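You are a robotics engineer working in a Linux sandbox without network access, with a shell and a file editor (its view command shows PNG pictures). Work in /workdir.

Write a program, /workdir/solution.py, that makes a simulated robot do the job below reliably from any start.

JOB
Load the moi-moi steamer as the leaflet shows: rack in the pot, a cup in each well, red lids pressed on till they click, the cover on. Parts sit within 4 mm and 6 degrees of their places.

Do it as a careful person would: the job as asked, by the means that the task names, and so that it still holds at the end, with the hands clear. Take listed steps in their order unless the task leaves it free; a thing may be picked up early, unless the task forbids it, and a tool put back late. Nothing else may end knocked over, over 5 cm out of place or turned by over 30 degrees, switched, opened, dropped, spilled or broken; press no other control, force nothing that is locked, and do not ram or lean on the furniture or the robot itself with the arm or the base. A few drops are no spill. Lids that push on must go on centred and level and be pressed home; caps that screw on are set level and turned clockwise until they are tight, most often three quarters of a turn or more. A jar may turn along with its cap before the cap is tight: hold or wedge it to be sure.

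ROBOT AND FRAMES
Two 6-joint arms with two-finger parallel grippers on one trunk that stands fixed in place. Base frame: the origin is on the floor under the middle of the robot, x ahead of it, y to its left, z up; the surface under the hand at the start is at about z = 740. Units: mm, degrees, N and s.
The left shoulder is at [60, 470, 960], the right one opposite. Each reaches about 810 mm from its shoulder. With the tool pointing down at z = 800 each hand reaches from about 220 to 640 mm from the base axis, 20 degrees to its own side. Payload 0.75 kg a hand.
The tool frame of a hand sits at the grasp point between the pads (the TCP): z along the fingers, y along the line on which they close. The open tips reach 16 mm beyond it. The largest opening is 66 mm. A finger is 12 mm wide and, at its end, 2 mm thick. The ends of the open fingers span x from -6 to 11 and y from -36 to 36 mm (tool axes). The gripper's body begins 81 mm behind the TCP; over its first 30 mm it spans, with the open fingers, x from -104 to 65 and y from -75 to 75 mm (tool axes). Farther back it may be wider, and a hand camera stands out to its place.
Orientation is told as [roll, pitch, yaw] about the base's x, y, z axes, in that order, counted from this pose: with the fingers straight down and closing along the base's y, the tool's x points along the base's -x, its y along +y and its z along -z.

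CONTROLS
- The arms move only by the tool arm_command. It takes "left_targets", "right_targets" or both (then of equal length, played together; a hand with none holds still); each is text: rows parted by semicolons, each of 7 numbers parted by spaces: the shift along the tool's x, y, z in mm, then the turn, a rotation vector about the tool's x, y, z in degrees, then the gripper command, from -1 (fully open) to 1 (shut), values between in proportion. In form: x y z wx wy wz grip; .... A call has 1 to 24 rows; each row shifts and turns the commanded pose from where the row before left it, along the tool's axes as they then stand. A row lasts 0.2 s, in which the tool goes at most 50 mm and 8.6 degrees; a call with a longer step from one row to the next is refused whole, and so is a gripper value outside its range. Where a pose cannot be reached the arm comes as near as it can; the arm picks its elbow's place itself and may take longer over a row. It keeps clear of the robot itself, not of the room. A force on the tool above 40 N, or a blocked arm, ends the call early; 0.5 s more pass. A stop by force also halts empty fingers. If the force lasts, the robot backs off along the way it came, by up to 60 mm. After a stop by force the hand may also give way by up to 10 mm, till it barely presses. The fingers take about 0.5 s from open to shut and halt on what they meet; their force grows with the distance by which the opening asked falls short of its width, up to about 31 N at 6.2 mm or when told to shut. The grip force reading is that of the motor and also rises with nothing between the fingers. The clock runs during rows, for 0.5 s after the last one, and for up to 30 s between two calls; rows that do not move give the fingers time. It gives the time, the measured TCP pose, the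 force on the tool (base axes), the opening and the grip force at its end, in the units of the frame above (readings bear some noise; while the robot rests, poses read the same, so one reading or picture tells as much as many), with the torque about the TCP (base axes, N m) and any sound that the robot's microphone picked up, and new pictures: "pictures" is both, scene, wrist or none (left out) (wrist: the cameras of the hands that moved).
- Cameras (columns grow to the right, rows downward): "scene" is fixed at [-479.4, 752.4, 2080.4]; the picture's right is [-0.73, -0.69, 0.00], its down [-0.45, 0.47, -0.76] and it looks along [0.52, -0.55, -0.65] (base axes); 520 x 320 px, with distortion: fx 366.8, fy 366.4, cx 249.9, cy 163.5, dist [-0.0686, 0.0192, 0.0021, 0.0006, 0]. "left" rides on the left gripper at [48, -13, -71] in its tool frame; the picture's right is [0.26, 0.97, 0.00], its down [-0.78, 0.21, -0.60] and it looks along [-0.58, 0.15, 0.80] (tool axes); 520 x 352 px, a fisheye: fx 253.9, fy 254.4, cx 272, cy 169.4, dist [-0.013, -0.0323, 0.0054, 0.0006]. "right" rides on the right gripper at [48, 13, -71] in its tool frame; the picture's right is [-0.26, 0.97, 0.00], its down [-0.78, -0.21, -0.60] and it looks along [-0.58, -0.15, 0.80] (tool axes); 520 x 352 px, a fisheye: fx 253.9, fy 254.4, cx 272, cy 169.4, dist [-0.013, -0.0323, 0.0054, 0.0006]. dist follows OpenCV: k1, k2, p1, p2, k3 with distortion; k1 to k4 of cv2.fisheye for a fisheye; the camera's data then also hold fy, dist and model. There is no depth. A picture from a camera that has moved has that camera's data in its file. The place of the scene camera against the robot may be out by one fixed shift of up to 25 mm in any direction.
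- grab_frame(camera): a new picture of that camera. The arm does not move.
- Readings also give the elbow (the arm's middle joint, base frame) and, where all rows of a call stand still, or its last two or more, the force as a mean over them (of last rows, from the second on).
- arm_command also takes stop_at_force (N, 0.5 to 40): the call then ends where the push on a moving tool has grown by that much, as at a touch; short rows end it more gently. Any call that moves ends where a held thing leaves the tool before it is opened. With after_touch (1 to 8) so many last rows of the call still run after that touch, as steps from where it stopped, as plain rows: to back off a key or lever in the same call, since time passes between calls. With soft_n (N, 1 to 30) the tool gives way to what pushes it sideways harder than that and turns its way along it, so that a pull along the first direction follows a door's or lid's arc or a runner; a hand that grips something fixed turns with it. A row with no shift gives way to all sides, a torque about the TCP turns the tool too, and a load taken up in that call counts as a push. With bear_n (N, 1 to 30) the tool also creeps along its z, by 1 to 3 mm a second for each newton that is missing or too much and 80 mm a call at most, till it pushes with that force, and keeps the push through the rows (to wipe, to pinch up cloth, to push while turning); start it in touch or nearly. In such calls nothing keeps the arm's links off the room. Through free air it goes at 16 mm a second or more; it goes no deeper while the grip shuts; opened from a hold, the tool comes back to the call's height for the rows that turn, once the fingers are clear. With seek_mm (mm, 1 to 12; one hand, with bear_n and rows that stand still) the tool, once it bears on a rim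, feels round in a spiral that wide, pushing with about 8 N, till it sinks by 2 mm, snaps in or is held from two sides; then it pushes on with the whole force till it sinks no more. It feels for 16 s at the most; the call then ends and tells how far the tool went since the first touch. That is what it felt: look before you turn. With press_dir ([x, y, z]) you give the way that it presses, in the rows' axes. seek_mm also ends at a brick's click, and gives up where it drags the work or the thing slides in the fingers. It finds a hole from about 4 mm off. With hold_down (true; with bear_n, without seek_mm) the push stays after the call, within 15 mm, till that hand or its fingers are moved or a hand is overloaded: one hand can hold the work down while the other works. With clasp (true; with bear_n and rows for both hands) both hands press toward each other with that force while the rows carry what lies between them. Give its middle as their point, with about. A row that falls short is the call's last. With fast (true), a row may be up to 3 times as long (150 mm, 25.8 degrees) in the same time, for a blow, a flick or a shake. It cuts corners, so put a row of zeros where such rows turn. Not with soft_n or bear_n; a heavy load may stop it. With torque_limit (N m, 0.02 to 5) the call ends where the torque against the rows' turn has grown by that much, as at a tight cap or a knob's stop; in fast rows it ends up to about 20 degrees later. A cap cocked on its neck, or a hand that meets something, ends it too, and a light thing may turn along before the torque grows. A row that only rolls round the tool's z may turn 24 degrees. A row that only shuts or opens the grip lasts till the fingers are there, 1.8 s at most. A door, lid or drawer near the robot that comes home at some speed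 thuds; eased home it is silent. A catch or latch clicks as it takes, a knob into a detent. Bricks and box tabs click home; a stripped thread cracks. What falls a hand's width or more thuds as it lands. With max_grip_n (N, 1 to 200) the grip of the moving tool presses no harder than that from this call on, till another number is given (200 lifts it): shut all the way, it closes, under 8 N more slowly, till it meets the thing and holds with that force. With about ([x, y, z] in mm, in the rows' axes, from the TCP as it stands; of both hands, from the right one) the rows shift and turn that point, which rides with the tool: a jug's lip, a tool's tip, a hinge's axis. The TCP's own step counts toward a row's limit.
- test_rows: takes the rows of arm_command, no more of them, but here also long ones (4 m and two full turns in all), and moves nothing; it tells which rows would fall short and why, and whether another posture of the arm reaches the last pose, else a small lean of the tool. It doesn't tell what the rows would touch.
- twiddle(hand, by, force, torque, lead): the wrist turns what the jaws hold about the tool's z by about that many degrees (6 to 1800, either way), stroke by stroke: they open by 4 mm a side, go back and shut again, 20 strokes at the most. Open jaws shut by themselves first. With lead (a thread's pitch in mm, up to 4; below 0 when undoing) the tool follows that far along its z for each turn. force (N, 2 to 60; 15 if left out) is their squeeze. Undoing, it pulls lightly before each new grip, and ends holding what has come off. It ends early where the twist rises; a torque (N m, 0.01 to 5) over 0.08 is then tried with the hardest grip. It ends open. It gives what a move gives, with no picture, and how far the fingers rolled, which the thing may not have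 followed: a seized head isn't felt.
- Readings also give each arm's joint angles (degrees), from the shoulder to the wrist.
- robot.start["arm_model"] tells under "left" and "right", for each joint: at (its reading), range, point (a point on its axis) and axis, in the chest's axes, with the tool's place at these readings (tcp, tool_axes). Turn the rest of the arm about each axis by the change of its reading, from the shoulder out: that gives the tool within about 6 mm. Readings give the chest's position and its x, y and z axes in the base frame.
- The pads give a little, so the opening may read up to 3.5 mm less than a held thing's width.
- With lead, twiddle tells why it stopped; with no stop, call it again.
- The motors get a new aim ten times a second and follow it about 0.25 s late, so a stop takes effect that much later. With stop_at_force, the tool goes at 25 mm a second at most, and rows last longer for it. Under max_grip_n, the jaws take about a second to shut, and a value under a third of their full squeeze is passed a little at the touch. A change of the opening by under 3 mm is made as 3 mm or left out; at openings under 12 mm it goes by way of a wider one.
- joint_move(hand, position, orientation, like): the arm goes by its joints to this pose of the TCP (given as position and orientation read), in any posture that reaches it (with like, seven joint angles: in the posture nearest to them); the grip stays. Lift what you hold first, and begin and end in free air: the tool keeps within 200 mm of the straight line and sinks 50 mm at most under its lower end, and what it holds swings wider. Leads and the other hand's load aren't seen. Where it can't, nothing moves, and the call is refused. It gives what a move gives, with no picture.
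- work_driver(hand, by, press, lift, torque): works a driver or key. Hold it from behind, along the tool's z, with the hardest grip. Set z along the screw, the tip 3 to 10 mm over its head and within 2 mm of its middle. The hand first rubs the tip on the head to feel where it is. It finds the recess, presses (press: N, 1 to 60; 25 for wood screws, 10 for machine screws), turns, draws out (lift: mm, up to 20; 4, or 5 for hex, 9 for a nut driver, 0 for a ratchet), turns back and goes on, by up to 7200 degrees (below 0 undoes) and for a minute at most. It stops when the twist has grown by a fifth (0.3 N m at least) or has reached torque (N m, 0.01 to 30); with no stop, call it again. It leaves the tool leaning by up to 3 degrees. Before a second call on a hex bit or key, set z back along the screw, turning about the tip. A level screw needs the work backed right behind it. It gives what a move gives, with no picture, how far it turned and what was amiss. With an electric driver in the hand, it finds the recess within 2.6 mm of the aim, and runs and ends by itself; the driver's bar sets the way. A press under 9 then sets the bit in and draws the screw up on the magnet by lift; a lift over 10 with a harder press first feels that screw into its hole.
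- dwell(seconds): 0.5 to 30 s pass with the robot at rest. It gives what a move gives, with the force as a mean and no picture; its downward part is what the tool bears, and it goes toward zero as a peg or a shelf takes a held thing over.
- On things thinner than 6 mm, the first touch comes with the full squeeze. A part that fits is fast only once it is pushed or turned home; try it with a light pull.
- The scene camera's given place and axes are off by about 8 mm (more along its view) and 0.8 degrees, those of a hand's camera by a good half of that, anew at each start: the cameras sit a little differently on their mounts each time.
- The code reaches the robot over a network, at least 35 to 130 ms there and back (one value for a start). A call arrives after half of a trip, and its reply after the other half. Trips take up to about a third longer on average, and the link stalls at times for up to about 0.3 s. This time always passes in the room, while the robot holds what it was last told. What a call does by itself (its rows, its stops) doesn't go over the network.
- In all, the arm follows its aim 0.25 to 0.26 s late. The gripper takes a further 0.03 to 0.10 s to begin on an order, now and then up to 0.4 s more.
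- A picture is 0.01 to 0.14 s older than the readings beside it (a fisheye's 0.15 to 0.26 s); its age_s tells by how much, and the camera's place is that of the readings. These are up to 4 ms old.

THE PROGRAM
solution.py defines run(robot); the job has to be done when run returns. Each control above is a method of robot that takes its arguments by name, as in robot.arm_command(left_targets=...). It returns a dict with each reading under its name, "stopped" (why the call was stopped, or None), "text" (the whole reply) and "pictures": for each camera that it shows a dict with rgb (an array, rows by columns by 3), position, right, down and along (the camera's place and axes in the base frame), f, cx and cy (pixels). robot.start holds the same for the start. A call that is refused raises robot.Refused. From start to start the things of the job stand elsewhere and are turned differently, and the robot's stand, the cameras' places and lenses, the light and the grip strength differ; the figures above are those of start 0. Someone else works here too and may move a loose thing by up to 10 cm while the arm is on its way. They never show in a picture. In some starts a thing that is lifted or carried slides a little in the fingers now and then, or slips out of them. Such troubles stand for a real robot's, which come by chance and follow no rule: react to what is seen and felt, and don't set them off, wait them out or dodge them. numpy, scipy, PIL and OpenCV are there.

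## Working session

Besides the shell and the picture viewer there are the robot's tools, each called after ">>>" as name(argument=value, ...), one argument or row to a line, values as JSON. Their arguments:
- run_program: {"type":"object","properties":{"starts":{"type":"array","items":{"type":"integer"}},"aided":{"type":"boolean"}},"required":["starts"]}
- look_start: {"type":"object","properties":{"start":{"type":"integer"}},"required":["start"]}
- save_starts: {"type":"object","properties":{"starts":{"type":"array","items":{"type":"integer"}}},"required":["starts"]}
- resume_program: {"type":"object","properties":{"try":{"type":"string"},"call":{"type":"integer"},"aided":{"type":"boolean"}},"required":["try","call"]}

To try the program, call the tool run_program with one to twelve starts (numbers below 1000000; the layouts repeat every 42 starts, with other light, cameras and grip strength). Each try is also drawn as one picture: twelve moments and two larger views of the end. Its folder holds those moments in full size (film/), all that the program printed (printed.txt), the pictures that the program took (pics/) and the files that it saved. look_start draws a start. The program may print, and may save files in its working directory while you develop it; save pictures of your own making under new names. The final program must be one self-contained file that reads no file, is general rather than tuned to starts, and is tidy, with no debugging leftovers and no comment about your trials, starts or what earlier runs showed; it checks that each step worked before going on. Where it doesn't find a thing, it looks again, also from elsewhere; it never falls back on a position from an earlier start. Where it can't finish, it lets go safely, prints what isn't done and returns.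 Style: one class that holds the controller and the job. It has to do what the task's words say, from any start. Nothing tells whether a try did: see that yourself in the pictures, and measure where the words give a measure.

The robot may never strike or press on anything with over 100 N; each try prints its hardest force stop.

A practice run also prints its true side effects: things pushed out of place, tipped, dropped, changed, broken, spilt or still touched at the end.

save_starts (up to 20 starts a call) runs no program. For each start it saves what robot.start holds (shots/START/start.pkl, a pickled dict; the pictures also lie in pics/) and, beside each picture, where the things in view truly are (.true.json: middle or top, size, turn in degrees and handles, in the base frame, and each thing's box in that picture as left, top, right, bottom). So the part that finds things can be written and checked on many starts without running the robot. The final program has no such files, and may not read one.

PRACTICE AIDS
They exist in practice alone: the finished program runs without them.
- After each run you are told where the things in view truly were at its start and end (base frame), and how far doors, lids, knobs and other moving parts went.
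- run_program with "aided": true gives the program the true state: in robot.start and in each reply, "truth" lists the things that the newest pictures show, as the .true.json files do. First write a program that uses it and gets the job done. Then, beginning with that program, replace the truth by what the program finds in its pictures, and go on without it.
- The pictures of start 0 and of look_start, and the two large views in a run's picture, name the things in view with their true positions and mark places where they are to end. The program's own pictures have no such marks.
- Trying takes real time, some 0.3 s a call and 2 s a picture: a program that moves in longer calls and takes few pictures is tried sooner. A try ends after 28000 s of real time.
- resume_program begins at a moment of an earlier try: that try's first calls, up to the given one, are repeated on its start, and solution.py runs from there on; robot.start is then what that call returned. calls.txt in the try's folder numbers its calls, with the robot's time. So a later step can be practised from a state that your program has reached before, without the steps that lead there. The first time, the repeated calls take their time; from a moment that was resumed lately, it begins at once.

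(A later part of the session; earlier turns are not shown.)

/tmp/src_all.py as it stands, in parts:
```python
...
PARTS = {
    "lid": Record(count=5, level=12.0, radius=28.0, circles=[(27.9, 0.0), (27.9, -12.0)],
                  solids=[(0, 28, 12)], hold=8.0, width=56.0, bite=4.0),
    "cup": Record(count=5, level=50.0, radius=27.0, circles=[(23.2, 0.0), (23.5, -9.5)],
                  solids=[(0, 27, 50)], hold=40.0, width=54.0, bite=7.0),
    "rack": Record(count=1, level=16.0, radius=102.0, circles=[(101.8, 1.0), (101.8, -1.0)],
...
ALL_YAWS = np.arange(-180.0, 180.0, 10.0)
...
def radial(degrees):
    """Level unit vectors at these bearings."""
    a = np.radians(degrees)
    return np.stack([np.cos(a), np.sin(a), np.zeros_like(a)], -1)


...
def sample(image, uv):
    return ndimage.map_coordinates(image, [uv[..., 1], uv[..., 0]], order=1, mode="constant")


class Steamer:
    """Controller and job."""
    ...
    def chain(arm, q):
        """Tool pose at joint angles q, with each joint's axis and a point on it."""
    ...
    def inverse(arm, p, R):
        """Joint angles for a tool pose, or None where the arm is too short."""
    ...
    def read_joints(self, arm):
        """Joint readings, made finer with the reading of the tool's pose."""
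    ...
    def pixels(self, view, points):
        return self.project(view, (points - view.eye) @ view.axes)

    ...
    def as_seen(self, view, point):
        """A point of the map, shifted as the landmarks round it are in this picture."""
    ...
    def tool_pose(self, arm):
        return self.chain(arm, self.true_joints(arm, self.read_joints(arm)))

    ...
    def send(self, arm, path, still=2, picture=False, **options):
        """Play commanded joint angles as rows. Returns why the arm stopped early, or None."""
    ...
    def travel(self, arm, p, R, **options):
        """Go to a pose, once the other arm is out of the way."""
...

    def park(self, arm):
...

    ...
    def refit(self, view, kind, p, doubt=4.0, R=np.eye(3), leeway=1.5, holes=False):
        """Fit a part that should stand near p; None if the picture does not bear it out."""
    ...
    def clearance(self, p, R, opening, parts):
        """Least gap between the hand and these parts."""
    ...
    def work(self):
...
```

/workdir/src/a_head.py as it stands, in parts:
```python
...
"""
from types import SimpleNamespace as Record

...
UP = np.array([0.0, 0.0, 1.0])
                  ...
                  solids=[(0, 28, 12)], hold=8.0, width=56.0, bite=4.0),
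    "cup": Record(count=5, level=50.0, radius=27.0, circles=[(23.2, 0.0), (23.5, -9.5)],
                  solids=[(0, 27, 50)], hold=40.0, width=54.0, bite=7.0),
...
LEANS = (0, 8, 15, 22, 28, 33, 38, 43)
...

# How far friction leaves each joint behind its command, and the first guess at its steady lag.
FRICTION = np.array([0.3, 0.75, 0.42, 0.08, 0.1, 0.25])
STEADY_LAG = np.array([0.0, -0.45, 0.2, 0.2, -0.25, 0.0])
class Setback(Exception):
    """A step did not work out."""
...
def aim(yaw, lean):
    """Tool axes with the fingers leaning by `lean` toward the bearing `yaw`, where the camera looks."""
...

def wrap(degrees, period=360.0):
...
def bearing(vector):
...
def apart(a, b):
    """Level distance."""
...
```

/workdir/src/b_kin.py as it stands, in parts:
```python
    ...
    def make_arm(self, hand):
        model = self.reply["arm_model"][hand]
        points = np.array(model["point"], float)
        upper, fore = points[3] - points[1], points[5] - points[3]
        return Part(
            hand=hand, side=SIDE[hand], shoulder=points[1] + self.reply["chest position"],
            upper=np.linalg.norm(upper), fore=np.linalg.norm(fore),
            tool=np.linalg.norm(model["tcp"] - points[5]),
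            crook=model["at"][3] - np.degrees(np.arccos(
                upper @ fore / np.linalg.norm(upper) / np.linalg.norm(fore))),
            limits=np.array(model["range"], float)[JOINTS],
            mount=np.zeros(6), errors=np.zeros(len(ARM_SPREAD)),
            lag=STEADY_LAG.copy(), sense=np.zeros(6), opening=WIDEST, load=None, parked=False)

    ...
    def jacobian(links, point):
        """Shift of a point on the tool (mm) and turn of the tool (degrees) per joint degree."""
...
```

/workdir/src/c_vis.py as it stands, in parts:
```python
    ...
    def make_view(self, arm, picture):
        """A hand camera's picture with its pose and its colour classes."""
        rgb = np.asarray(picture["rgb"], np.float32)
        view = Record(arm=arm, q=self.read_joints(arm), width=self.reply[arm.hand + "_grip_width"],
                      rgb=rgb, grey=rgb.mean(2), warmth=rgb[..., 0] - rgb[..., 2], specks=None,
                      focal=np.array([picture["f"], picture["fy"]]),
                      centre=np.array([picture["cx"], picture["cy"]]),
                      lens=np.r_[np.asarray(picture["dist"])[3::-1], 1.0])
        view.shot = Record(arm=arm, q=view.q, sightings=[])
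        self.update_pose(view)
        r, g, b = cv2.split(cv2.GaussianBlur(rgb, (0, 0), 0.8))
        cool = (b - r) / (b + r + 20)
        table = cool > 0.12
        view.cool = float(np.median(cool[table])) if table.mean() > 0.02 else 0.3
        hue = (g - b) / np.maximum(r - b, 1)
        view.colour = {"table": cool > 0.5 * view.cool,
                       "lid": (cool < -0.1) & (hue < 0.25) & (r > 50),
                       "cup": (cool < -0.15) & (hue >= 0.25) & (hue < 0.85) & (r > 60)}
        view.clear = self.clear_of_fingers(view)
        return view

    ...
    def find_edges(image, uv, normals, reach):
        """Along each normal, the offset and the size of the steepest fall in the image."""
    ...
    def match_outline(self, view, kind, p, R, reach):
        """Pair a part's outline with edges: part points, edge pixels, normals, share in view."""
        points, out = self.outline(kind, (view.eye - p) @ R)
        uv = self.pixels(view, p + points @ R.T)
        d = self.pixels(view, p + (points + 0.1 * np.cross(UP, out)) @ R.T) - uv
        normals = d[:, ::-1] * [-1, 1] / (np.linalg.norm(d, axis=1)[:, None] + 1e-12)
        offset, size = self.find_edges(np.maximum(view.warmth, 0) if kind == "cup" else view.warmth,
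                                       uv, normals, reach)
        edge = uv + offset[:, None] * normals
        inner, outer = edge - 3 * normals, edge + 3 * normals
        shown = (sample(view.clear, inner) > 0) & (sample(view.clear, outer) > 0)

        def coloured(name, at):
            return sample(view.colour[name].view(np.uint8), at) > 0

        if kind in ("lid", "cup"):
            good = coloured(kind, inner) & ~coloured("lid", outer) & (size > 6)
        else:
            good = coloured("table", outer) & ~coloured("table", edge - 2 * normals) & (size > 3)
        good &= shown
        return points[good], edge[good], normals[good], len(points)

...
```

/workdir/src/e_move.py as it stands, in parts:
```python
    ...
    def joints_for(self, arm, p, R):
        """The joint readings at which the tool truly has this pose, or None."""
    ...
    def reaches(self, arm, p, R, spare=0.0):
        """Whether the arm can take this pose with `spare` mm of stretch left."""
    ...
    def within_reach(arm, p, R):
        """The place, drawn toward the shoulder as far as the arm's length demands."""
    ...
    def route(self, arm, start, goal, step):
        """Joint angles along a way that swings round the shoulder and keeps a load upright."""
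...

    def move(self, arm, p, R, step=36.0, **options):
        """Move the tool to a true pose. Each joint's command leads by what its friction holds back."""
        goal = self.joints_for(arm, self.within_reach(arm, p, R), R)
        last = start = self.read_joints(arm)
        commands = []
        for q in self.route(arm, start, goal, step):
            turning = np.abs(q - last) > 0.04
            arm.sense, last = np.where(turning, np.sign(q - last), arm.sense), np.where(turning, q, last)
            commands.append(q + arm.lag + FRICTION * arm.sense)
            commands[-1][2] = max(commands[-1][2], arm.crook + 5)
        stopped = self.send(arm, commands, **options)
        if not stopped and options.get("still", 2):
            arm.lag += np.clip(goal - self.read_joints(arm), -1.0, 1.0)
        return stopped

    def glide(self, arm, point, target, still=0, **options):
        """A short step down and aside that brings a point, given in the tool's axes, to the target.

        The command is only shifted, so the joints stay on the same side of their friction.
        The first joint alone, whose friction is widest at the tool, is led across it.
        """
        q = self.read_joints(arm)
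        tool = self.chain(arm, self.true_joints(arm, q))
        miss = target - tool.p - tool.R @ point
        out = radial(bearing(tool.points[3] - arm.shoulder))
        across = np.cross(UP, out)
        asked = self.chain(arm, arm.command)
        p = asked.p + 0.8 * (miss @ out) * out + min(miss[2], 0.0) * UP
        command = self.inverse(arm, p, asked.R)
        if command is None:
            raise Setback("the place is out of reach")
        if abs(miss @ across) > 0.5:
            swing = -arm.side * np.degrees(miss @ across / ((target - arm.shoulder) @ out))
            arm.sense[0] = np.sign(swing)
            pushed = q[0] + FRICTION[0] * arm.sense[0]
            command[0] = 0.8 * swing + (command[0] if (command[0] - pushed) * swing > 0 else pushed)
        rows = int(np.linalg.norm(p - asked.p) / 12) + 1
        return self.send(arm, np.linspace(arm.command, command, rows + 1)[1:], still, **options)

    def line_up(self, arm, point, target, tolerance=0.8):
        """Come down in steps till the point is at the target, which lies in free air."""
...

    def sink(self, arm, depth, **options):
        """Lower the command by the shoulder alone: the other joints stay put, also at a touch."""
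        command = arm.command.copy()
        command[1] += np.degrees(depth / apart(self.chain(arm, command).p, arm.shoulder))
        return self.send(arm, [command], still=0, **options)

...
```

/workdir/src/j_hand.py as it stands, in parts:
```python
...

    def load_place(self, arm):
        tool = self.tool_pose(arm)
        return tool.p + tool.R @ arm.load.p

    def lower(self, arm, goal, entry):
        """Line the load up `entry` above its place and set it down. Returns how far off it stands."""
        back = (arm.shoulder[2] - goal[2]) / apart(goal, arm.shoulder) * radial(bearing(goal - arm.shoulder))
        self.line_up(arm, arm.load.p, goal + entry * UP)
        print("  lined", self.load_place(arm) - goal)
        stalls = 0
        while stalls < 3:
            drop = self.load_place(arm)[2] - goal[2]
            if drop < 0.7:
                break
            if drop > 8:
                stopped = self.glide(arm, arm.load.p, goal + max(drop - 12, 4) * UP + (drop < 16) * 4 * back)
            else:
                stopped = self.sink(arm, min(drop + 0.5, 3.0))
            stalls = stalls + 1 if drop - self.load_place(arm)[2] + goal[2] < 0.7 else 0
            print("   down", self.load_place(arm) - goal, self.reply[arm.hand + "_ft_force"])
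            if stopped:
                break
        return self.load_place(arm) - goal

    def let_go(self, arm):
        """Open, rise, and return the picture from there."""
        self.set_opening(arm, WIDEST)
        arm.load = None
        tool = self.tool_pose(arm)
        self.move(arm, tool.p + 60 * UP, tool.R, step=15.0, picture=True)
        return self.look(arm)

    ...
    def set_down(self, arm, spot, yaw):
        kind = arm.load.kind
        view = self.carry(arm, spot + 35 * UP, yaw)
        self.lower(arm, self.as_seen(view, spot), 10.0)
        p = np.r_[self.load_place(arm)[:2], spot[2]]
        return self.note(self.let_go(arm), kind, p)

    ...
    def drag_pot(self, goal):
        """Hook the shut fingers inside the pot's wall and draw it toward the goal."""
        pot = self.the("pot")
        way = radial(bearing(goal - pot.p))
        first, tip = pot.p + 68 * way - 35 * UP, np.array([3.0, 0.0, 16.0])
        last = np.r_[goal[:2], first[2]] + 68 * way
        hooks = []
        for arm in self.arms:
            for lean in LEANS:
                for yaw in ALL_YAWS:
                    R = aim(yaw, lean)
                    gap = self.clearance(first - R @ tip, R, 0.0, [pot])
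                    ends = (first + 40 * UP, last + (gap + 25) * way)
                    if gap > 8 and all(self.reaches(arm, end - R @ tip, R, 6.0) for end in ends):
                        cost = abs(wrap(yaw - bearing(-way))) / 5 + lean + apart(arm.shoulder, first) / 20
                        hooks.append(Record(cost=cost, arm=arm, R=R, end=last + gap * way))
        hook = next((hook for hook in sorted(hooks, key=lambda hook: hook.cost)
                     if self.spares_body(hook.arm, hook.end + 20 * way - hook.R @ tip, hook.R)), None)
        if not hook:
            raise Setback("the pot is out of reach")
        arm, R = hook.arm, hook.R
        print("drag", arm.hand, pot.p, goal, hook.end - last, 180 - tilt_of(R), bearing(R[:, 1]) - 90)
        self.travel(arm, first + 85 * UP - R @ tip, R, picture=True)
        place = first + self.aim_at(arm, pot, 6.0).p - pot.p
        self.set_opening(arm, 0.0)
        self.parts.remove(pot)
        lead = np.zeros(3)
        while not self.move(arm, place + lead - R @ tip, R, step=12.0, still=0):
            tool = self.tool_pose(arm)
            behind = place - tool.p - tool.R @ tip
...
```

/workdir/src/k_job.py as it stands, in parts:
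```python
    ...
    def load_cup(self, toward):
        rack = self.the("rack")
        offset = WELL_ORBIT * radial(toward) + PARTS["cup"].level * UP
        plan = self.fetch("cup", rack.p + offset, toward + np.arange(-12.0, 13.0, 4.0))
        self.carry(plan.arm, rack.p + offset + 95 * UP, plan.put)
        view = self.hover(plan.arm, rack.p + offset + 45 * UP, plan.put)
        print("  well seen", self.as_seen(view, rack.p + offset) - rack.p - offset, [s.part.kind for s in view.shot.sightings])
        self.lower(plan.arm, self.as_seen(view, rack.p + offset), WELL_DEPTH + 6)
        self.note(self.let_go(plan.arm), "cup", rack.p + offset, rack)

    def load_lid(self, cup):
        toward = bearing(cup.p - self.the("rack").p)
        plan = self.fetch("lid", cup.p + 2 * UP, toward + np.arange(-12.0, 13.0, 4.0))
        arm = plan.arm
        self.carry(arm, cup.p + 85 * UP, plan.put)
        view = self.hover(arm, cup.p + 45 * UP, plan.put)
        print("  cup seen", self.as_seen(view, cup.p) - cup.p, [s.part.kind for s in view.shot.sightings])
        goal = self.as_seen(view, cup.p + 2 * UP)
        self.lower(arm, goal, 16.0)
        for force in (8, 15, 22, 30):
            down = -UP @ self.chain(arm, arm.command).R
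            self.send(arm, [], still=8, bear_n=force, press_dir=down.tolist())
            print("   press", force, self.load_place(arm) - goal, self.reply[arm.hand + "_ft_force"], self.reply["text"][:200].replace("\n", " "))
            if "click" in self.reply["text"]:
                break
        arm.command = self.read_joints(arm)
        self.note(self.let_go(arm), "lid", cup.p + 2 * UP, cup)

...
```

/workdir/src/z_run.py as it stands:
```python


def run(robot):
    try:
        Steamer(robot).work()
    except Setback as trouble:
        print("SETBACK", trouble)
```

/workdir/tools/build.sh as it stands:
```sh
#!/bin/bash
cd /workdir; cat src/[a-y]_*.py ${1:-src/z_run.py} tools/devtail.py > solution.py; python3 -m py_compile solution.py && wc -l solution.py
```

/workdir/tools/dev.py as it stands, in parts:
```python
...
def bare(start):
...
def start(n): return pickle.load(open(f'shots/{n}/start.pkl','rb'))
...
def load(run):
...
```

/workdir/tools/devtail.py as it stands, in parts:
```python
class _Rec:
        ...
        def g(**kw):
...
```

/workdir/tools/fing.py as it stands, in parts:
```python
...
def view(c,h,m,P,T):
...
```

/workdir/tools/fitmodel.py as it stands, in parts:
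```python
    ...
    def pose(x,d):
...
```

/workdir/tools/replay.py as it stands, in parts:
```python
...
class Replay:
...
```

View /workdir/view/a.png

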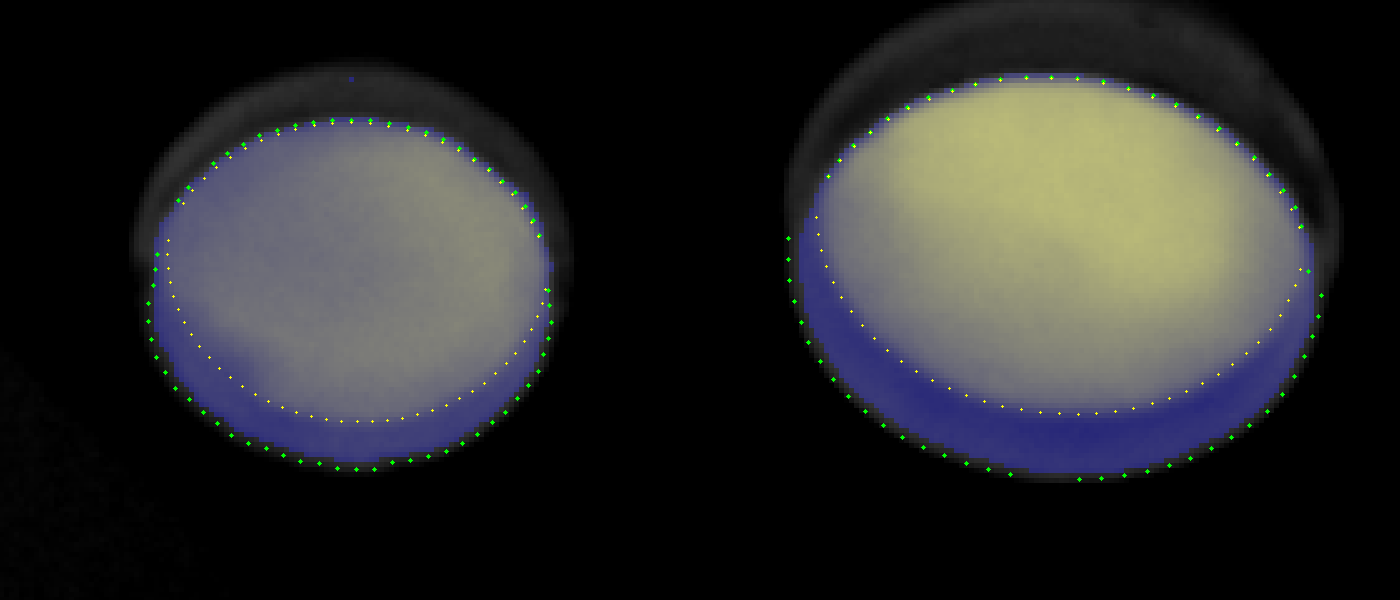

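```bash
cd /workdir && cat > tools/t17.py <<'EOF'
exec(open('tools/replay.py').read())
import io,contextlib
C=[]
for run in sys.argv[1:]:
    r=Replay(run); s=Steamer(r)
    og=Steamer.look
    def look(self,arm):
        v=og(self,arm)
        items=[(p.p.copy(),np.eye(3),'seat' if p.seat else 'table') for p in self.parts if p.kind=='cup' and np.linalg.norm(p.p-v.eye)<330]
        if arm.load and arm.load.kind=='cup': items.append((v.tool.p+v.tool.R@arm.load.p,v.tool.R@arm.load.R,'load'))
        for p,R,w in items:
            uv=self.pixels(v,p+23*radial(ALL_YAWS))
            if (sample(v.clear,uv)>0).mean()>.7: C.append((run,r.n,Record(**{k:getattr(v,k) for k in 'rgb focal centre lens eye axes clear colour warmth'.split()}),p,R,w))
        return v
    Steamer.look=look
    with contextlib.redirect_stdout(io.StringIO()):
      try: s.work()
      except (Setback,End) as e: pass
    Steamer.look=og
pickle.dump(C,open('/tmp/cups.pkl','wb')); print(len(C))
EOF
python3 tools/t17.py 018_start14 018_start0 018_start26
cat > tools/t18.py <<'EOF'
exec(open('tools/dev.py').read())
C=pickle.load(open('/tmp/cups.pkl','rb')); s=bare(start(0))
rng=np.random.default_rng(0)
def sat(v): return (v.rgb[...,0]-v.rgb[...,2])/(v.rgb[...,0]+v.rgb[...,2]+20)
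V={'warm':lambda v:v.rgb[...,0]-v.rgb[...,2],'sat':lambda v:200*sat(v),'sat.1':lambda v:200*(sat(v)-.1),'sat.15':lambda v:200*(sat(v)-.15),'sat2':lambda v:300*np.maximum(sat(v),0)**2,
   'rg':lambda v:2*(v.rgb[...,0]-v.rgb[...,1]),'rg/':lambda v:400*(v.rgb[...,0]-v.rgb[...,1])/(v.rgb[...,0]+v.rgb[...,1]+20),'sat1.5':lambda v:250*np.maximum(sat(v),0)**1.5}
for name,fn in V.items():
    out=[]; rng=np.random.default_rng(0)
    for run,n,v,p,R,w in C:
        v.warmth=fn(v).astype(np.float32)
        for k in range(3):
            f=s.refit(v,'cup',p+np.r_[rng.normal(0,2.5,2),0],4.,R)
            out.append(np.r_[f.p-p,f.share,(f.p-p)@(p-v.eye)/np.linalg.norm(p-v.eye)] if f else np.full(5,np.nan))
    o=np.array(out); print(name,'ok %.2f'%np.isfinite(o[:,0]).mean(),np.nanmean(o,0),np.nanstd(o,0), sorted({(C[i//3][0][4:],C[i//3][1],C[i//3][5]) for i in np.nonzero(np.isnan(o[:,0]))[0]})[:6])
EOF
python3 tools/t18.py
```

```text
37
warm ok 0.98 [-0.32 -0.    0.24  0.92 -0.43] [0.6  0.42 0.49 0.08 0.78] [('start14', 126, 'table')]
sat ok 0.98 [-0.09  0.17  0.14  0.92 -0.07] [0.51 0.48 0.53 0.09 0.75] [('start14', 126, 'table')]
sat.1 ok 0.98 [-0.03  0.16  0.11  0.92 -0.  ] [0.51 0.49 0.54 0.1  0.77] [('start14', 126, 'table')]
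sat.15 ok 0.98 [0.07 0.21 0.06 0.92 0.16] [0.52 0.56 0.55 0.11 0.81] [('start14', 126, 'table')]
sat2 ok 1.00 [ 0.35  0.22 -0.38  0.92  0.74] [0.58 0.72 0.67 0.12 0.9 ] []
rg ok 1.00 [-0.51  0.07  0.53  0.93 -0.79] [0.6  0.46 0.53 0.05 0.78] []
rg/ ok 0.98 [-0.29  0.18  0.44  0.92 -0.44] [0.53 0.45 0.49 0.06 0.75] [('start14', 126, 'table')]
sat1.5 ok 0.98 [ 0.17  0.2  -0.15  0.92  0.4 ] [0.54 0.6  0.6  0.1  0.82] [('start14', 126, 'table')]
```

```bash
cd /workdir && python3 - <<'EOF'
s=open('src/c_vis.py').read()
s=s.replace('''        offset, size = self.find_edges(np.maximum(view.warmth, 0) if kind == "cup" else view.warmth,
                                       uv, normals, reach)''','''        offset, size = self.find_edges(view.orange if kind == "cup" else view.warmth, uv, normals, reach)''')
s=s.replace('''rgb=rgb, grey=rgb.mean(2), warmth=rgb[..., 0] - rgb[..., 2], specks=None,''','''rgb=rgb, grey=rgb.mean(2), warmth=rgb[..., 0] - rgb[..., 2], specks=None,
                      orange=2 * np.maximum(rgb[..., 0] - rgb[..., 1], 0),''')
open('src/c_vis.py','w').write(s)
EOF
cat > tools/t18.py <<'EOF'
exec(open('tools/dev.py').read())
C=pickle.load(open('/tmp/cups.pkl','rb')); s=bare(start(0))
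for circ in ([(23.2,0),(23.5,-9.5)],[(23.3,0),(23.65,-9.5)],[(23.4,0),(23.5,-9.5)],[(23.2,0),(23.7,-9.5)],[(23.4,0),(23.5,-9.)],[(23.5,0),(23.5,-10.)]):
    PARTS['cup'].circles=circ
    out=[]; rng=np.random.default_rng(0)
    for run,n,v,p,R,w in C:
        v.orange=2*np.maximum(v.rgb[...,0]-v.rgb[...,1],0)
        for k in range(3):
            f=s.refit(v,'cup',p+np.r_[rng.normal(0,2.5,2),0],4.,R)
            if f:
                pts,found,nrm,_=f.raw; g=((s.pixels(v,f.p+pts@f.R.T)-found)*nrm).sum(1)
            out.append(np.r_[f.p-p,f.share,(f.p-p)@(p-v.eye)/np.linalg.norm(p-v.eye),g.std(),w=='table'] if f else np.full(7,np.nan))
    o=np.array(out); print(circ,'ok %.2f'%np.isfinite(o[:,0]).mean(),np.nanmean(o,0).round(3),np.nanstd(o,0)[:5],np.nanmean(o[o[:,6]==1],0)[:5], np.nanmean(o[:,5]).round(4))
EOF
python3 tools/t18.py
```

```text
[(23.2, 0), (23.5, -9.5)] ok 1.00 [-0.51  0.07  0.53  0.93 -0.79  0.22  0.62] [0.6  0.46 0.53 0.05 0.78] [-0.67  0.11  0.64  0.96 -1.  ] 0.2206
[(23.3, 0), (23.65, -9.5)] ok 1.00 [-0.31  0.04  0.22  0.93 -0.36  0.22  0.62] [0.6  0.41 0.47 0.06 0.78] [-0.5   0.1   0.35  0.96 -0.62] 0.2215
[(23.4, 0), (23.5, -9.5)] ok 1.00 [-0.29  0.05  0.34  0.93 -0.43  0.22  0.62] [0.58 0.4  0.47 0.06 0.77] [-0.46  0.11  0.44  0.95 -0.65] 0.2156
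[(23.2, 0), (23.7, -9.5)] ok 1.00 [-0.4   0.04  0.26  0.93 -0.49  0.23  0.62] [0.6  0.42 0.48 0.06 0.77] [-0.6   0.1   0.39  0.96 -0.74] 0.2293
[(23.4, 0), (23.5, -9.0)] ok 1.00 [-0.13  0.02 -0.12  0.93  0.03  0.22  0.62] [0.62 0.42 0.48 0.06 0.81] [-0.35  0.1   0.05  0.95 -0.28] 0.2211
[(23.5, 0), (23.5, -10.0)] ok 1.00 [-0.32  0.06  0.69  0.92 -0.69  0.22  0.62] [0.56 0.4  0.46 0.06 0.74] [-0.44  0.1   0.72  0.95 -0.82] 0.2155
```

```bash
cd /workdir && sed -i 's/circles=\[(23.2, 0.0), (23.5, -9.5)\]/circles=[(23.4, 0.0), (23.5, -9.0)]/' src/a_head.py && cat > tools/exp7.py <<'EOF'


def run(robot):
    s = Steamer(robot)
    for a in s.arms: s.park(a)
    a = s.arms[0]
    s.travel(a, np.array([330., 150., 900.]), aim(-60, 15))
    f = lambda v: " ".join("%.2f" % x for x in v)
    for j in (4, 2, 0, 1):
        for step in (0.1, -0.1):
            out = []; q0 = s.read_joints(a); oth = []
            for k in range(22):
                c = a.command.copy(); c[j] += step
                s.send(a, [c], still=0)
                out.append(s.read_joints(a)[j] - q0[j])
            print("j", j, step, f(out), "| c-q", f(a.command - s.read_joints(a)))
    for rows in (1, 3, 8):
        s.travel(a, np.array([330., 150., 990.]), aim(-60, 15))
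        out = []
        for k in range(10):
            c = s.chain(a, a.command); t0 = s.tool_pose(a)
            s.send(a, list(np.linspace(a.command, s.inverse(a, c.p - 10 * UP, c.R), rows + 1)[1:]), still=0)
            t = s.tool_pose(a); o = radial(bearing(t.p - a.shoulder))
            out.append(((t.p - t0.p) @ o, (t.p - t0.p)[2]))
        print("rows", rows, "radial", f([x[0] for x in out]), "z", f([x[1] for x in out]))
EOF
tools/build.sh tools/exp7.py
```

```text
1337 solution.py
```

>>> run_program(
  starts=[14],
  aided=true,
)

```text
start 14: the program ran to its end; ended at 195 s after 212 calls; force stops 0; side effects: none; picture: runs/019_start14/film.png
truly, at the start (base frame, mm): steamer pot middle [554.0, 51.0, 790.0], turned 1.0 degrees; steamer rack middle [581.0, 303.0, 782.0], turned -98.0 degrees; moi-moi cup middle [413.0, 240.0, 765.0], turned -156.0 degrees; moi-moi cup middle [227.0, 217.0, 765.0], turned 93.0 degrees; moi-moi cup middle [296.0, 311.0, 765.0], turned -40.0 degrees; moi-moi cup middle [425.0, 476.0, 765.0], turned 10.0 degrees; moi-moi cup middle [649.0, 497.0, 765.0], turned -165.0 degrees; steamer cover middle [588.0, -227.0, 760.0], turned -92.0 degrees; red cup lid middle [309.0, 192.0, 746.0], turned 15.0 degrees; red cup lid middle [536.0, -400.0, 746.0], turned 177.0 degrees; red cup lid middle [383.0, -398.0, 746.0], turned -150.0 degrees; red cup lid middle [370.0, -198.0, 746.0], turned -81.0 degrees; red cup lid middle [329.0, -305.0, 746.0], turned 140.0 degrees
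truly, at the end (base frame, mm): steamer pot middle [554.0, 51.0, 790.0], turned 1.0 degrees; steamer rack middle [581.0, 303.0, 782.0], turned -98.0 degrees; moi-moi cup middle [413.0, 240.0, 765.0], turned -156.0 degrees; moi-moi cup middle [227.0, 217.0, 765.0], turned 93.0 degrees; moi-moi cup middle [296.0, 311.0, 765.0], turned -40.0 degrees; moi-moi cup middle [425.0, 476.0, 765.0], turned 10.0 degrees; moi-moi cup middle [649.0, 497.0, 765.0], turned -165.0 degrees; steamer cover middle [588.0, -227.0, 760.0], turned -92.0 degrees; red cup lid middle [309.0, 192.0, 746.0], turned 15.0 degrees; red cup lid middle [536.0, -400.0, 746.0], turned 177.0 degrees; red cup lid middle [383.0, -398.0, 746.0], turned -150.0 degrees; red cup lid middle [370.0, -198.0, 746.0], turned -81.0 degrees; red cup lid middle [329.0, -305.0, 746.0], turned 140.0 degrees
j 4 0.1 -0.00 0.49 0.54 0.54 0.54 0.53 0.84 0.84 1.07 1.15 1.15 1.26 1.26 1.26 2.06 1.82 2.05 2.06 2.06 2.17 2.17 2.17 | c-q -0.05 0.19 -0.10 0.20 0.33 -0.14
j 4 -0.1 0.30 0.30 0.30 0.28 0.29 0.30 0.31 -0.33 -0.34 -0.34 -0.62 -0.69 -0.73 -0.98 -0.98 -0.88 -1.01 -1.03 -1.02 -1.30 -1.39 -1.39 | c-q -0.03 0.14 0.09 -0.03 -0.48 0.05
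j 2 0.1 0.02 0.02 0.16 0.21 0.28 0.29 0.31 0.54 0.80 0.99 0.98 0.99 1.09 1.32 1.34 1.37 1.38 1.44 1.47 1.51 1.80 1.81 | c-q -0.00 0.09 0.49 -0.12 -0.08 0.14
j 2 -0.1 0.05 0.06 0.06 0.07 0.03 -0.02 -0.02 -0.12 -0.21 -0.24 -0.27 -0.42 -0.44 -0.54 -0.59 -0.67 -0.72 -0.76 -0.93 -1.24 -1.31 -1.32 | c-q 0.01 0.04 -0.40 0.18 0.04 0.05
j 0 0.1 -0.02 0.07 0.09 0.10 0.29 0.33 0.35 0.37 0.53 0.69 0.76 0.77 0.77 0.93 1.12 1.19 1.20 1.33 1.50 1.54 1.56 1.65 | c-q 0.56 0.06 -0.08 -0.07 -0.35 0.06
j 0 -0.1 0.01 0.01 0.01 0.01 0.01 0.01 -0.09 -0.17 -0.34 -0.35 -0.46 -0.47 -0.46 -0.63 -0.65 -0.74 -0.97 -1.04 -1.12 -1.37 -1.38 -1.41 | c-q -0.23 0.09 -0.09 -0.31 -0.09 0.45
j 1 0.1 0.00 -0.01 0.01 -0.02 0.11 0.13 0.34 0.42 0.43 0.45 0.62 0.84 0.88 1.01 1.09 1.20 1.21 1.29 1.59 1.61 1.60 1.90 | c-q 0.02 0.39 -0.11 -0.58 0.12 0.58
j 1 -0.1 0.02 0.00 0.02 0.01 0.02 -0.00 0.00 0.02 0.00 -0.01 -0.05 -0.06 -0.08 -0.26 -0.49 -0.50 -0.53 -0.69 -0.67 -1.00 -1.01 -1.13 | c-q 0.09 -0.67 0.05 0.03 -0.37 0.25
rows 1 radial 3.12 1.12 -0.14 -0.53 0.73 -0.47 -0.26 0.77 -0.39 1.12 z -1.37 -4.61 -9.15 -9.91 -9.98 -9.83 -9.55 -10.33 -9.74 -9.94
rows 3 radial 2.48 0.25 -0.01 0.70 -0.16 0.84 0.52 -0.65 0.44 -0.43 z -1.92 -5.83 -7.81 -9.85 -9.29 -10.81 -9.64 -10.22 -9.87 -9.95
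rows 8 radial 4.08 -0.20 -0.19 0.07 0.08 0.32 0.44 0.33 0.33 0.52 z 1.09 -6.61 -9.29 -9.48 -10.85 -8.78 -10.51 -10.03 -9.44 -9.63
```

```bash
cd /workdir && cat > tools/exp7.py <<'EOF'


def run(robot):
    s = Steamer(robot)
    for a in s.arms: s.park(a)
    f = lambda v: " ".join("%.1f" % x for x in v)
    for a, yaw in ((s.arms[0], -60), (s.arms[1], 150), (s.arms[0], 90)):
      for rows in (1, 4, 8, 14, 22):
        s.travel(a, np.array([330., 50. * a.side, 1010.]), aim(yaw, 15))
        out = []
        for k in range(14):
            c = s.chain(a, a.command); t0 = s.tool_pose(a)
            s.send(a, list(np.linspace(a.command, s.inverse(a, c.p - 10 * UP, c.R), rows + 1)[1:]), still=0)
            t = s.tool_pose(a); o = radial(bearing(t.p - a.shoulder))
            out.append(np.r_[(t.p - t0.p) @ o, (t.p - t0.p) @ np.cross(UP, o), (t.p - t0.p)[2], a.command - s.read_joints(a)])
        out = np.array(out)[4:]
        print(a.hand, "rows", rows, "mean", out.mean(0), "sd", out.std(0))
EOF
tools/build.sh tools/exp7.py
```

```text
1329 solution.py
```

>>> run_program(
  starts=[14,26],
  aided=true,
)

```text
start 14: the program ran to its end; ended at 595 s after 239 calls; force stops 0; side effects: none; picture: runs/020_start14/film.png
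truly, at the start (base frame, mm): steamer pot middle [554.0, 51.0, 790.0], turned 1.0 degrees; steamer rack middle [581.0, 303.0, 782.0], turned -98.0 degrees; moi-moi cup middle [413.0, 240.0, 765.0], turned -156.0 degrees; moi-moi cup middle [227.0, 217.0, 765.0], turned 93.0 degrees; moi-moi cup middle [296.0, 311.0, 765.0], turned -40.0 degrees; moi-moi cup middle [425.0, 476.0, 765.0], turned 10.0 degrees; moi-moi cup middle [649.0, 497.0, 765.0], turned -165.0 degrees; steamer cover middle [588.0, -227.0, 760.0], turned -92.0 degrees; red cup lid middle [309.0, 192.0, 746.0], turned 15.0 degrees; red cup lid middle [536.0, -400.0, 746.0], turned 177.0 degrees; red cup lid middle [383.0, -398.0, 746.0], turned -150.0 degrees; red cup lid middle [370.0, -198.0, 746.0], turned -81.0 degrees; red cup lid middle [329.0, -305.0, 746.0], turned 140.0 degrees
truly, at the end (base frame, mm): steamer pot middle [554.0, 51.0, 790.0], turned 1.0 degrees; steamer rack middle [581.0, 303.0, 782.0], turned -98.0 degrees; moi-moi cup middle [413.0, 240.0, 765.0], turned -156.0 degrees; moi-moi cup middle [227.0, 217.0, 765.0], turned 93.0 degrees; moi-moi cup middle [296.0, 311.0, 765.0], turned -40.0 degrees; moi-moi cup middle [425.0, 476.0, 765.0], turned 10.0 degrees; moi-moi cup middle [649.0, 497.0, 765.0], turned -165.0 degrees; steamer cover middle [588.0, -227.0, 760.0], turned -92.0 degrees; red cup lid middle [309.0, 192.0, 746.0], turned 15.0 degrees; red cup lid middle [536.0, -400.0, 746.0], turned 177.0 degrees; red cup lid middle [383.0, -398.0, 746.0], turned -150.0 degrees; red cup lid middle [370.0, -198.0, 746.0], turned -81.0 degrees; red cup lid middle [329.0, -305.0, 746.0], turned 140.0 degrees
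left rows 1 mean [  0.42   0.01 -10.05  -0.05   0.33   0.5    0.2   -0.17  -0.19] sd [0.23 0.12 0.82 0.01 0.17 0.21 0.04 0.06 0.08]
left rows 4 mean [ 0.24  0.08 -9.78 -0.27  0.35  0.48  0.31 -0.09 -0.13] sd [0.52 0.12 0.88 0.02 0.1  0.13 0.04 0.07 0.11]
left rows 8 mean [ 0.17 -0.05 -9.86 -0.05  0.12  0.83  0.41 -0.44 -0.41] sd [0.55 0.11 0.53 0.02 0.07 0.14 0.05 0.1  0.12]
left rows 14 mean [ 0.2   0.11 -9.85 -0.25 -0.04  0.64  0.18 -0.07 -0.4 ] sd [0.37 0.1  0.93 0.04 0.09 0.09 0.03 0.08 0.03]
left rows 22 mean [ 0.46 -0.04 -8.94 -0.15 -0.11  2.3   0.44 -1.65 -0.5 ] sd [0.33 0.15 1.01 0.01 0.11 0.52 0.03 0.57 0.1 ]
right rows 1 mean [ 0.13  0.05 -9.97  0.03  0.2   0.82  0.13 -0.42 -0.53] sd [0.55 0.18 0.59 0.03 0.11 0.12 0.02 0.07 0.06]
right rows 4 mean [-0.07 -0.06 -8.78 -0.25 -0.06  0.8   0.17 -0.48 -0.46] sd [0.75 0.15 1.43 0.01 0.52 0.18 0.08 0.07 0.05]
right rows 8 mean [ 0.1   0.2  -9.74 -0.21  0.46  0.94  0.25 -0.7  -0.76] sd [0.69 0.19 0.83 0.07 0.15 0.2  0.04 0.08 0.07]
right rows 14 mean [ 0.12 -0.18 -9.96 -0.51  0.38  0.67 -0.02 -0.41 -0.73] sd [0.47 0.2  1.22 0.05 0.09 0.18 0.04 0.12 0.11]
right rows 22 mean [ 0.14  0.18 -8.89 -0.26  0.83  1.44  0.14 -1.61 -1.12] sd [0.28 0.23 1.   0.07 0.32 0.11 0.08 0.31 0.14]
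left rows 1 mean [ 0.1  -0.06 -8.58  0.24 -1.97  4.73  0.43 -2.9   1.17] sd [0.58 0.1  1.18 0.02 0.96 0.73 0.05 0.33 0.1 ]
left rows 4 mean [ 0.11 -0.1  -8.57  0.36 -2.01  4.88  0.34 -3.07  1.13] sd [0.65 0.13 1.77 0.04 0.97 0.62 0.05 0.21 0.09]
left rows 8 mean [ 0.26 -0.08 -8.45  0.23 -2.28  5.78  0.43 -3.4   1.26] sd [0.57 0.15 1.77 0.02 0.84 0.45 0.05 0.15 0.03]
left rows 14 mean [ 0.19  0.2  -8.59  0.2  -2.96  6.94  0.25 -3.98  1.55] sd [0.78 0.18 1.58 0.07 0.93 0.67 0.05 0.27 0.06]
left rows 22 mean [ 0.53 -0.1  -7.81  0.52 -4.35 11.1   0.58 -6.64  1.85] sd [0.87 0.09 1.81 0.02 0.89 0.29 0.08 0.21 0.04]

start 26: the program ran to its end; ended at 613 s after 239 calls; force stops 0; side effects: none; picture: runs/020_start26/film.png
truly, at the start (base frame, mm): steamer pot middle [609.0, 41.0, 790.0], turned 0.0 degrees; steamer rack middle [589.0, 280.0, 782.0], turned 1.0 degrees; moi-moi cup middle [369.0, 389.0, 765.0], turned -152.0 degrees; moi-moi cup middle [335.0, 193.0, 765.0], turned 76.0 degrees; moi-moi cup middle [774.0, 459.0, 765.0], turned 175.0 degrees; moi-moi cup middle [475.0, 447.0, 765.0], turned -104.0 degrees; moi-moi cup middle [457.0, 539.0, 765.0], turned -158.0 degrees; steamer cover middle [645.0, -210.0, 760.0], turned -90.0 degrees; red cup lid middle [369.0, -118.0, 746.0], turned 46.0 degrees; red cup lid middle [452.0, -210.0, 746.0], turned -98.0 degrees; red cup lid middle [369.0, 10.0, 746.0], turned -78.0 degrees; red cup lid middle [419.0, -472.0, 746.0], turned 52.0 degrees; red cup lid middle [624.0, -460.0, 746.0], turned -10.0 degrees
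truly, at the end (base frame, mm): steamer pot middle [609.0, 41.0, 790.0], turned 0.0 degrees; steamer rack middle [589.0, 280.0, 782.0], turned 1.0 degrees; moi-moi cup middle [369.0, 389.0, 765.0], turned -152.0 degrees; moi-moi cup middle [335.0, 193.0, 765.0], turned 76.0 degrees; moi-moi cup middle [774.0, 459.0, 765.0], turned 175.0 degrees; moi-moi cup middle [475.0, 447.0, 765.0], turned -104.0 degrees; moi-moi cup middle [457.0, 539.0, 765.0], turned -158.0 degrees; steamer cover middle [645.0, -210.0, 760.0], turned -90.0 degrees; red cup lid middle [369.0, -118.0, 746.0], turned 46.0 degrees; red cup lid middle [452.0, -210.0, 746.0], turned -98.0 degrees; red cup lid middle [369.0, 10.0, 746.0], turned -78.0 degrees; red cup lid middle [419.0, -472.0, 746.0], turned 52.0 degrees; red cup lid middle [624.0, -460.0, 746.0], turned -10.0 degrees
left rows 1 mean [ 0.19 -0.07 -9.99  0.05  0.38  0.45  0.15 -0.33 -0.16] sd [0.69 0.12 0.45 0.02 0.06 0.15 0.02 0.1  0.05]
left rows 4 mean [ 0.26  0.05 -9.89 -0.32  0.31  0.5   0.25 -0.25 -0.2 ] sd [0.76 0.07 0.75 0.01 0.11 0.2  0.06 0.12 0.13]
left rows 8 mean [ 0.12 -0.09 -9.67 -0.07  0.25  0.58  0.31 -0.22 -0.54] sd [0.4  0.15 1.3  0.03 0.06 0.07 0.02 0.09 0.03]
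left rows 14 mean [ 0.27  0.08 -9.95 -0.28 -0.08  0.77  0.19 -0.11 -0.32] sd [0.54 0.22 0.98 0.03 0.15 0.14 0.03 0.08 0.09]
left rows 22 mean [ 0.55 -0.13 -8.91 -0.15 -0.34  2.75  0.26 -2.   -0.45] sd [0.43 0.13 1.   0.03 0.1  0.48 0.03 0.55 0.05]
right rows 1 mean [ 0.12  0.04 -9.9   0.09  0.39  0.72 -0.01 -0.36 -0.44] sd [0.66 0.14 0.53 0.03 0.09 0.17 0.03 0.1  0.05]
right rows 4 mean [-0.03 -0.09 -8.79 -0.26  0.13  0.6  -0.05 -0.33 -0.54] sd [0.71 0.16 1.85 0.01 0.54 0.14 0.05 0.1  0.07]
right rows 8 mean [-0.    0.17 -9.61 -0.12  0.83  0.36  0.15 -0.27 -0.79] sd [0.57 0.14 1.06 0.07 0.18 0.19 0.06 0.06 0.06]
right rows 14 mean [ 0.18 -0.22 -9.91 -0.52  0.84  0.05  0.16  0.03 -0.72] sd [0.5  0.15 0.97 0.05 0.09 0.11 0.05 0.09 0.09]
right rows 22 mean [ 0.19  0.21 -8.94 -0.21  1.09  1.13  0.12 -1.44 -0.9 ] sd [0.6  0.17 1.14 0.09 0.28 0.19 0.1  0.33 0.17]
left rows 1 mean [ 0.06 -0.04 -8.65  0.13 -2.83  5.83  0.22 -3.41  1.1 ] sd [0.75 0.18 1.92 0.02 1.03 1.06 0.06 0.47 0.13]
left rows 4 mean [ 0.12 -0.07 -8.52  0.1  -2.7   5.92  0.26 -3.51  0.92] sd [0.84 0.19 1.81 0.02 0.95 0.7  0.04 0.25 0.07]
left rows 8 mean [ 0.24  0.11 -8.48 -0.15 -3.24  7.27  0.13 -4.29  1.07] sd [0.46 0.09 1.89 0.04 0.88 0.61 0.04 0.23 0.05]
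left rows 14 mean [ 0.23 -0.03 -8.72  0.12 -3.94  8.63  0.4  -4.88  1.29] sd [0.44 0.13 1.51 0.01 0.93 0.81 0.07 0.36 0.05]
left rows 22 mean [ 0.53  0.08 -7.65  0.16 -4.94 12.01  0.41 -7.16  1.57] sd [0.57 0.1  1.48 0.03 0.91 0.33 0.07 0.27 0.04]
```

```bash
cd /workdir && python3 - <<'EOF'
s=open('src/e_move.py').read()
old=s[s.index("    def move(self"):s.index("    def sink(self")]
new='''    def move(self, arm, p, R, step=36.0, **options):
        """Move the tool to a true pose. Each joint's command leads by what its friction holds back."""
        goal = self.joints_for(arm, self.within_reach(arm, p, R), R)
        last = start = self.read_joints(arm)
        commands = []
        for q in self.route(arm, start, goal, step):
            turning = np.abs(q - last) > 0.04
            arm.sense, last = np.where(turning, np.sign(q - last), arm.sense), np.where(turning, q, last)
            commands.append(q + STEADY_LAG + FRICTION * arm.sense)
            commands[-1][2] = max(commands[-1][2], arm.crook + 5)
        stopped = self.send(arm, commands, **options)
        if not stopped and options.get("still", 2):
            # Rows are steps, so the command is known only by where the arm comes to rest.
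            arm.command = arm.command + self.read_joints(arm) - goal
        return stopped

    def place_of(self, arm, point):
        """Where a point, given in the tool's axes, is."""
        tool = self.tool_pose(arm)
        return tool.p + tool.R @ point

    def glide(self, arm, point, target):
        """A short step down and aside that brings a point of the tool to the target.

        The elbow, which would stick and slip, rests; shoulder and wrist keep turning the same way.
        """
        tool, used = self.tool_pose(arm), [0, 1, 4]
        at = tool.p + tool.R @ point
        change = np.zeros(6)
        change[used] = np.linalg.solve(self.jacobian(tool, at)[:3, used], (target - at) * [0.8, 0.8, 1.0])
        change[np.abs(change) < 0.05] = 0
        backing = change * arm.sense < 0
        arm.sense = np.where(change != 0, np.sign(change), arm.sense)
        edge = self.read_joints(arm) + STEADY_LAG + FRICTION * arm.sense
        return self.send(arm, np.linspace(arm.command, np.where(backing, edge, arm.command) + change, 3)[1:], still=0)

    def line_up(self, arm, point, target, tolerance):
        """Come down in even steps till a point of the tool is at the target, which lies in free air."""
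        R = self.tool_pose(arm).R
        for tries in range(6):
            for _ in range(12):
                miss = self.place_of(arm, point) - target
                print("      miss", miss)
                if miss[2] < 2.5:
                    break
                if self.glide(arm, point, target + miss[2] * (1 - 1 / np.ceil(miss[2] / 10)) * UP):
                    raise Setback("the hand met something")
            if miss[2] < 2.5 and np.hypot(*miss[:2]) < tolerance * (1 + tries / 5):
                return
            self.move(arm, target + 30 * UP - R @ point, R, step=15.0)
        raise Setback("the hand could not be lined up")

'''
s=s.replace(old,new)
open('src/e_move.py','w').write(s)
s=open('src/b_kin.py').read()
s=s.replace("lag=STEADY_LAG.copy(), sense","sense")
open('src/b_kin.py','w').write(s)
s=open('src/a_head.py').read()
s=s.replace("FRICTION = np.array([0.3, 0.75, 0.42, 0.08, 0.1, 0.25])","FRICTION = np.array([0.3, 0.7, 0.42, 0.1, 0.15, 0.25])")
s=s.replace("and the first guess at its steady lag","and by how much it lags either way")
open('src/a_head.py','w').write(s)

s=open('src/j_hand.py').read()
old=s[s.index("    def load_place(self"):s.index("    def let_go(self")]
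new='''    def lower(self, arm, goal, entry, tolerance=1.0):
        """Line the load up `entry` above its place and set it down. Returns how far off it stays."""
        point = arm.load.p
        self.line_up(arm, point, goal + entry * UP, tolerance)
        free = self.reply[arm.hand + "_ft_force"][2]
        miss = self.place_of(arm, point) - goal
        for _ in range(int(entry / 5) + 5):
            if miss[2] > 7:
                stopped = self.glide(arm, point, goal + max(miss[2] - 9, 3) * UP)
            else:
                stopped = self.sink(arm, min(miss[2], 3.0))
            before, miss = miss, self.place_of(arm, point) - goal
            print("   down", miss, self.reply[arm.hand + "_ft_force"])
            borne = self.reply[arm.hand + "_ft_force"][2] - free
            if stopped or miss[2] < 1.0 or borne > (4.0 if before[2] - miss[2] < 1 else 7.0):
                break
        return miss

'''
s=s.replace(old,new)
s=s.replace("self.lower(arm, self.as_seen(view, spot), 10.0)","self.lower(arm, self.as_seen(view, spot), 6.0, 3.0)")
s=s.replace("self.load_place(arm)[:2]","self.place_of(arm, arm.load.p)[:2]")
old=s[s.index("        first, tip = pot.p + 68"):s.index("        hook = next(")]
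new='''        tip = np.array([3.0, 0.0, 16.0])
        hooks = []
        for arm, lean, yaw, depth in product(self.arms, LEANS, ALL_YAWS, (35, 28, 22)):
            R, first = aim(yaw, lean), pot.p + 68 * way - depth * UP
            if abs(wrap(yaw - bearing(-way))) > 90 or not self.reaches(arm, first + 40 * UP - R @ tip, R):
                continue
            gap = self.clearance(first - R @ tip, R, 0.0, [pot])
            end = np.r_[goal[:2], first[2]] + (68 + gap) * way
            if gap > 7 and self.reaches(arm, end + 25 * way - R @ tip, R, 6.0):
                cost = abs(wrap(yaw - bearing(-way))) / 5 + lean - depth + apart(arm.shoulder, first) / 20
                hooks.append(Record(cost=cost, arm=arm, R=R, first=first, end=end))
'''
s=s.replace(old,new)
s=s.replace("arm, R = hook.arm, hook.R\n","arm, R, first = hook.arm, hook.R, hook.first\n").replace("hook.end - last, 180","hook.end, 180")
open('src/j_hand.py','w').write(s)
s=open('src/a_head.py').read()
s=s.replace("from types import","from itertools import product\nfrom types import")
open('src/a_head.py','w').write(s)
s=open('src/k_job.py').read()
s=s.replace("self.load_place(arm)","self.place_of(arm, arm.load.p)")
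s=s.replace("WELL_DEPTH + 6)","WELL_DEPTH + 5, 0.9)").replace("self.lower(arm, goal, 16.0)","self.lower(arm, goal, 15.0, 0.7)")
open('src/k_job.py','w').write(s)
EOF
tools/build.sh
```

```text
1313 solution.py
```

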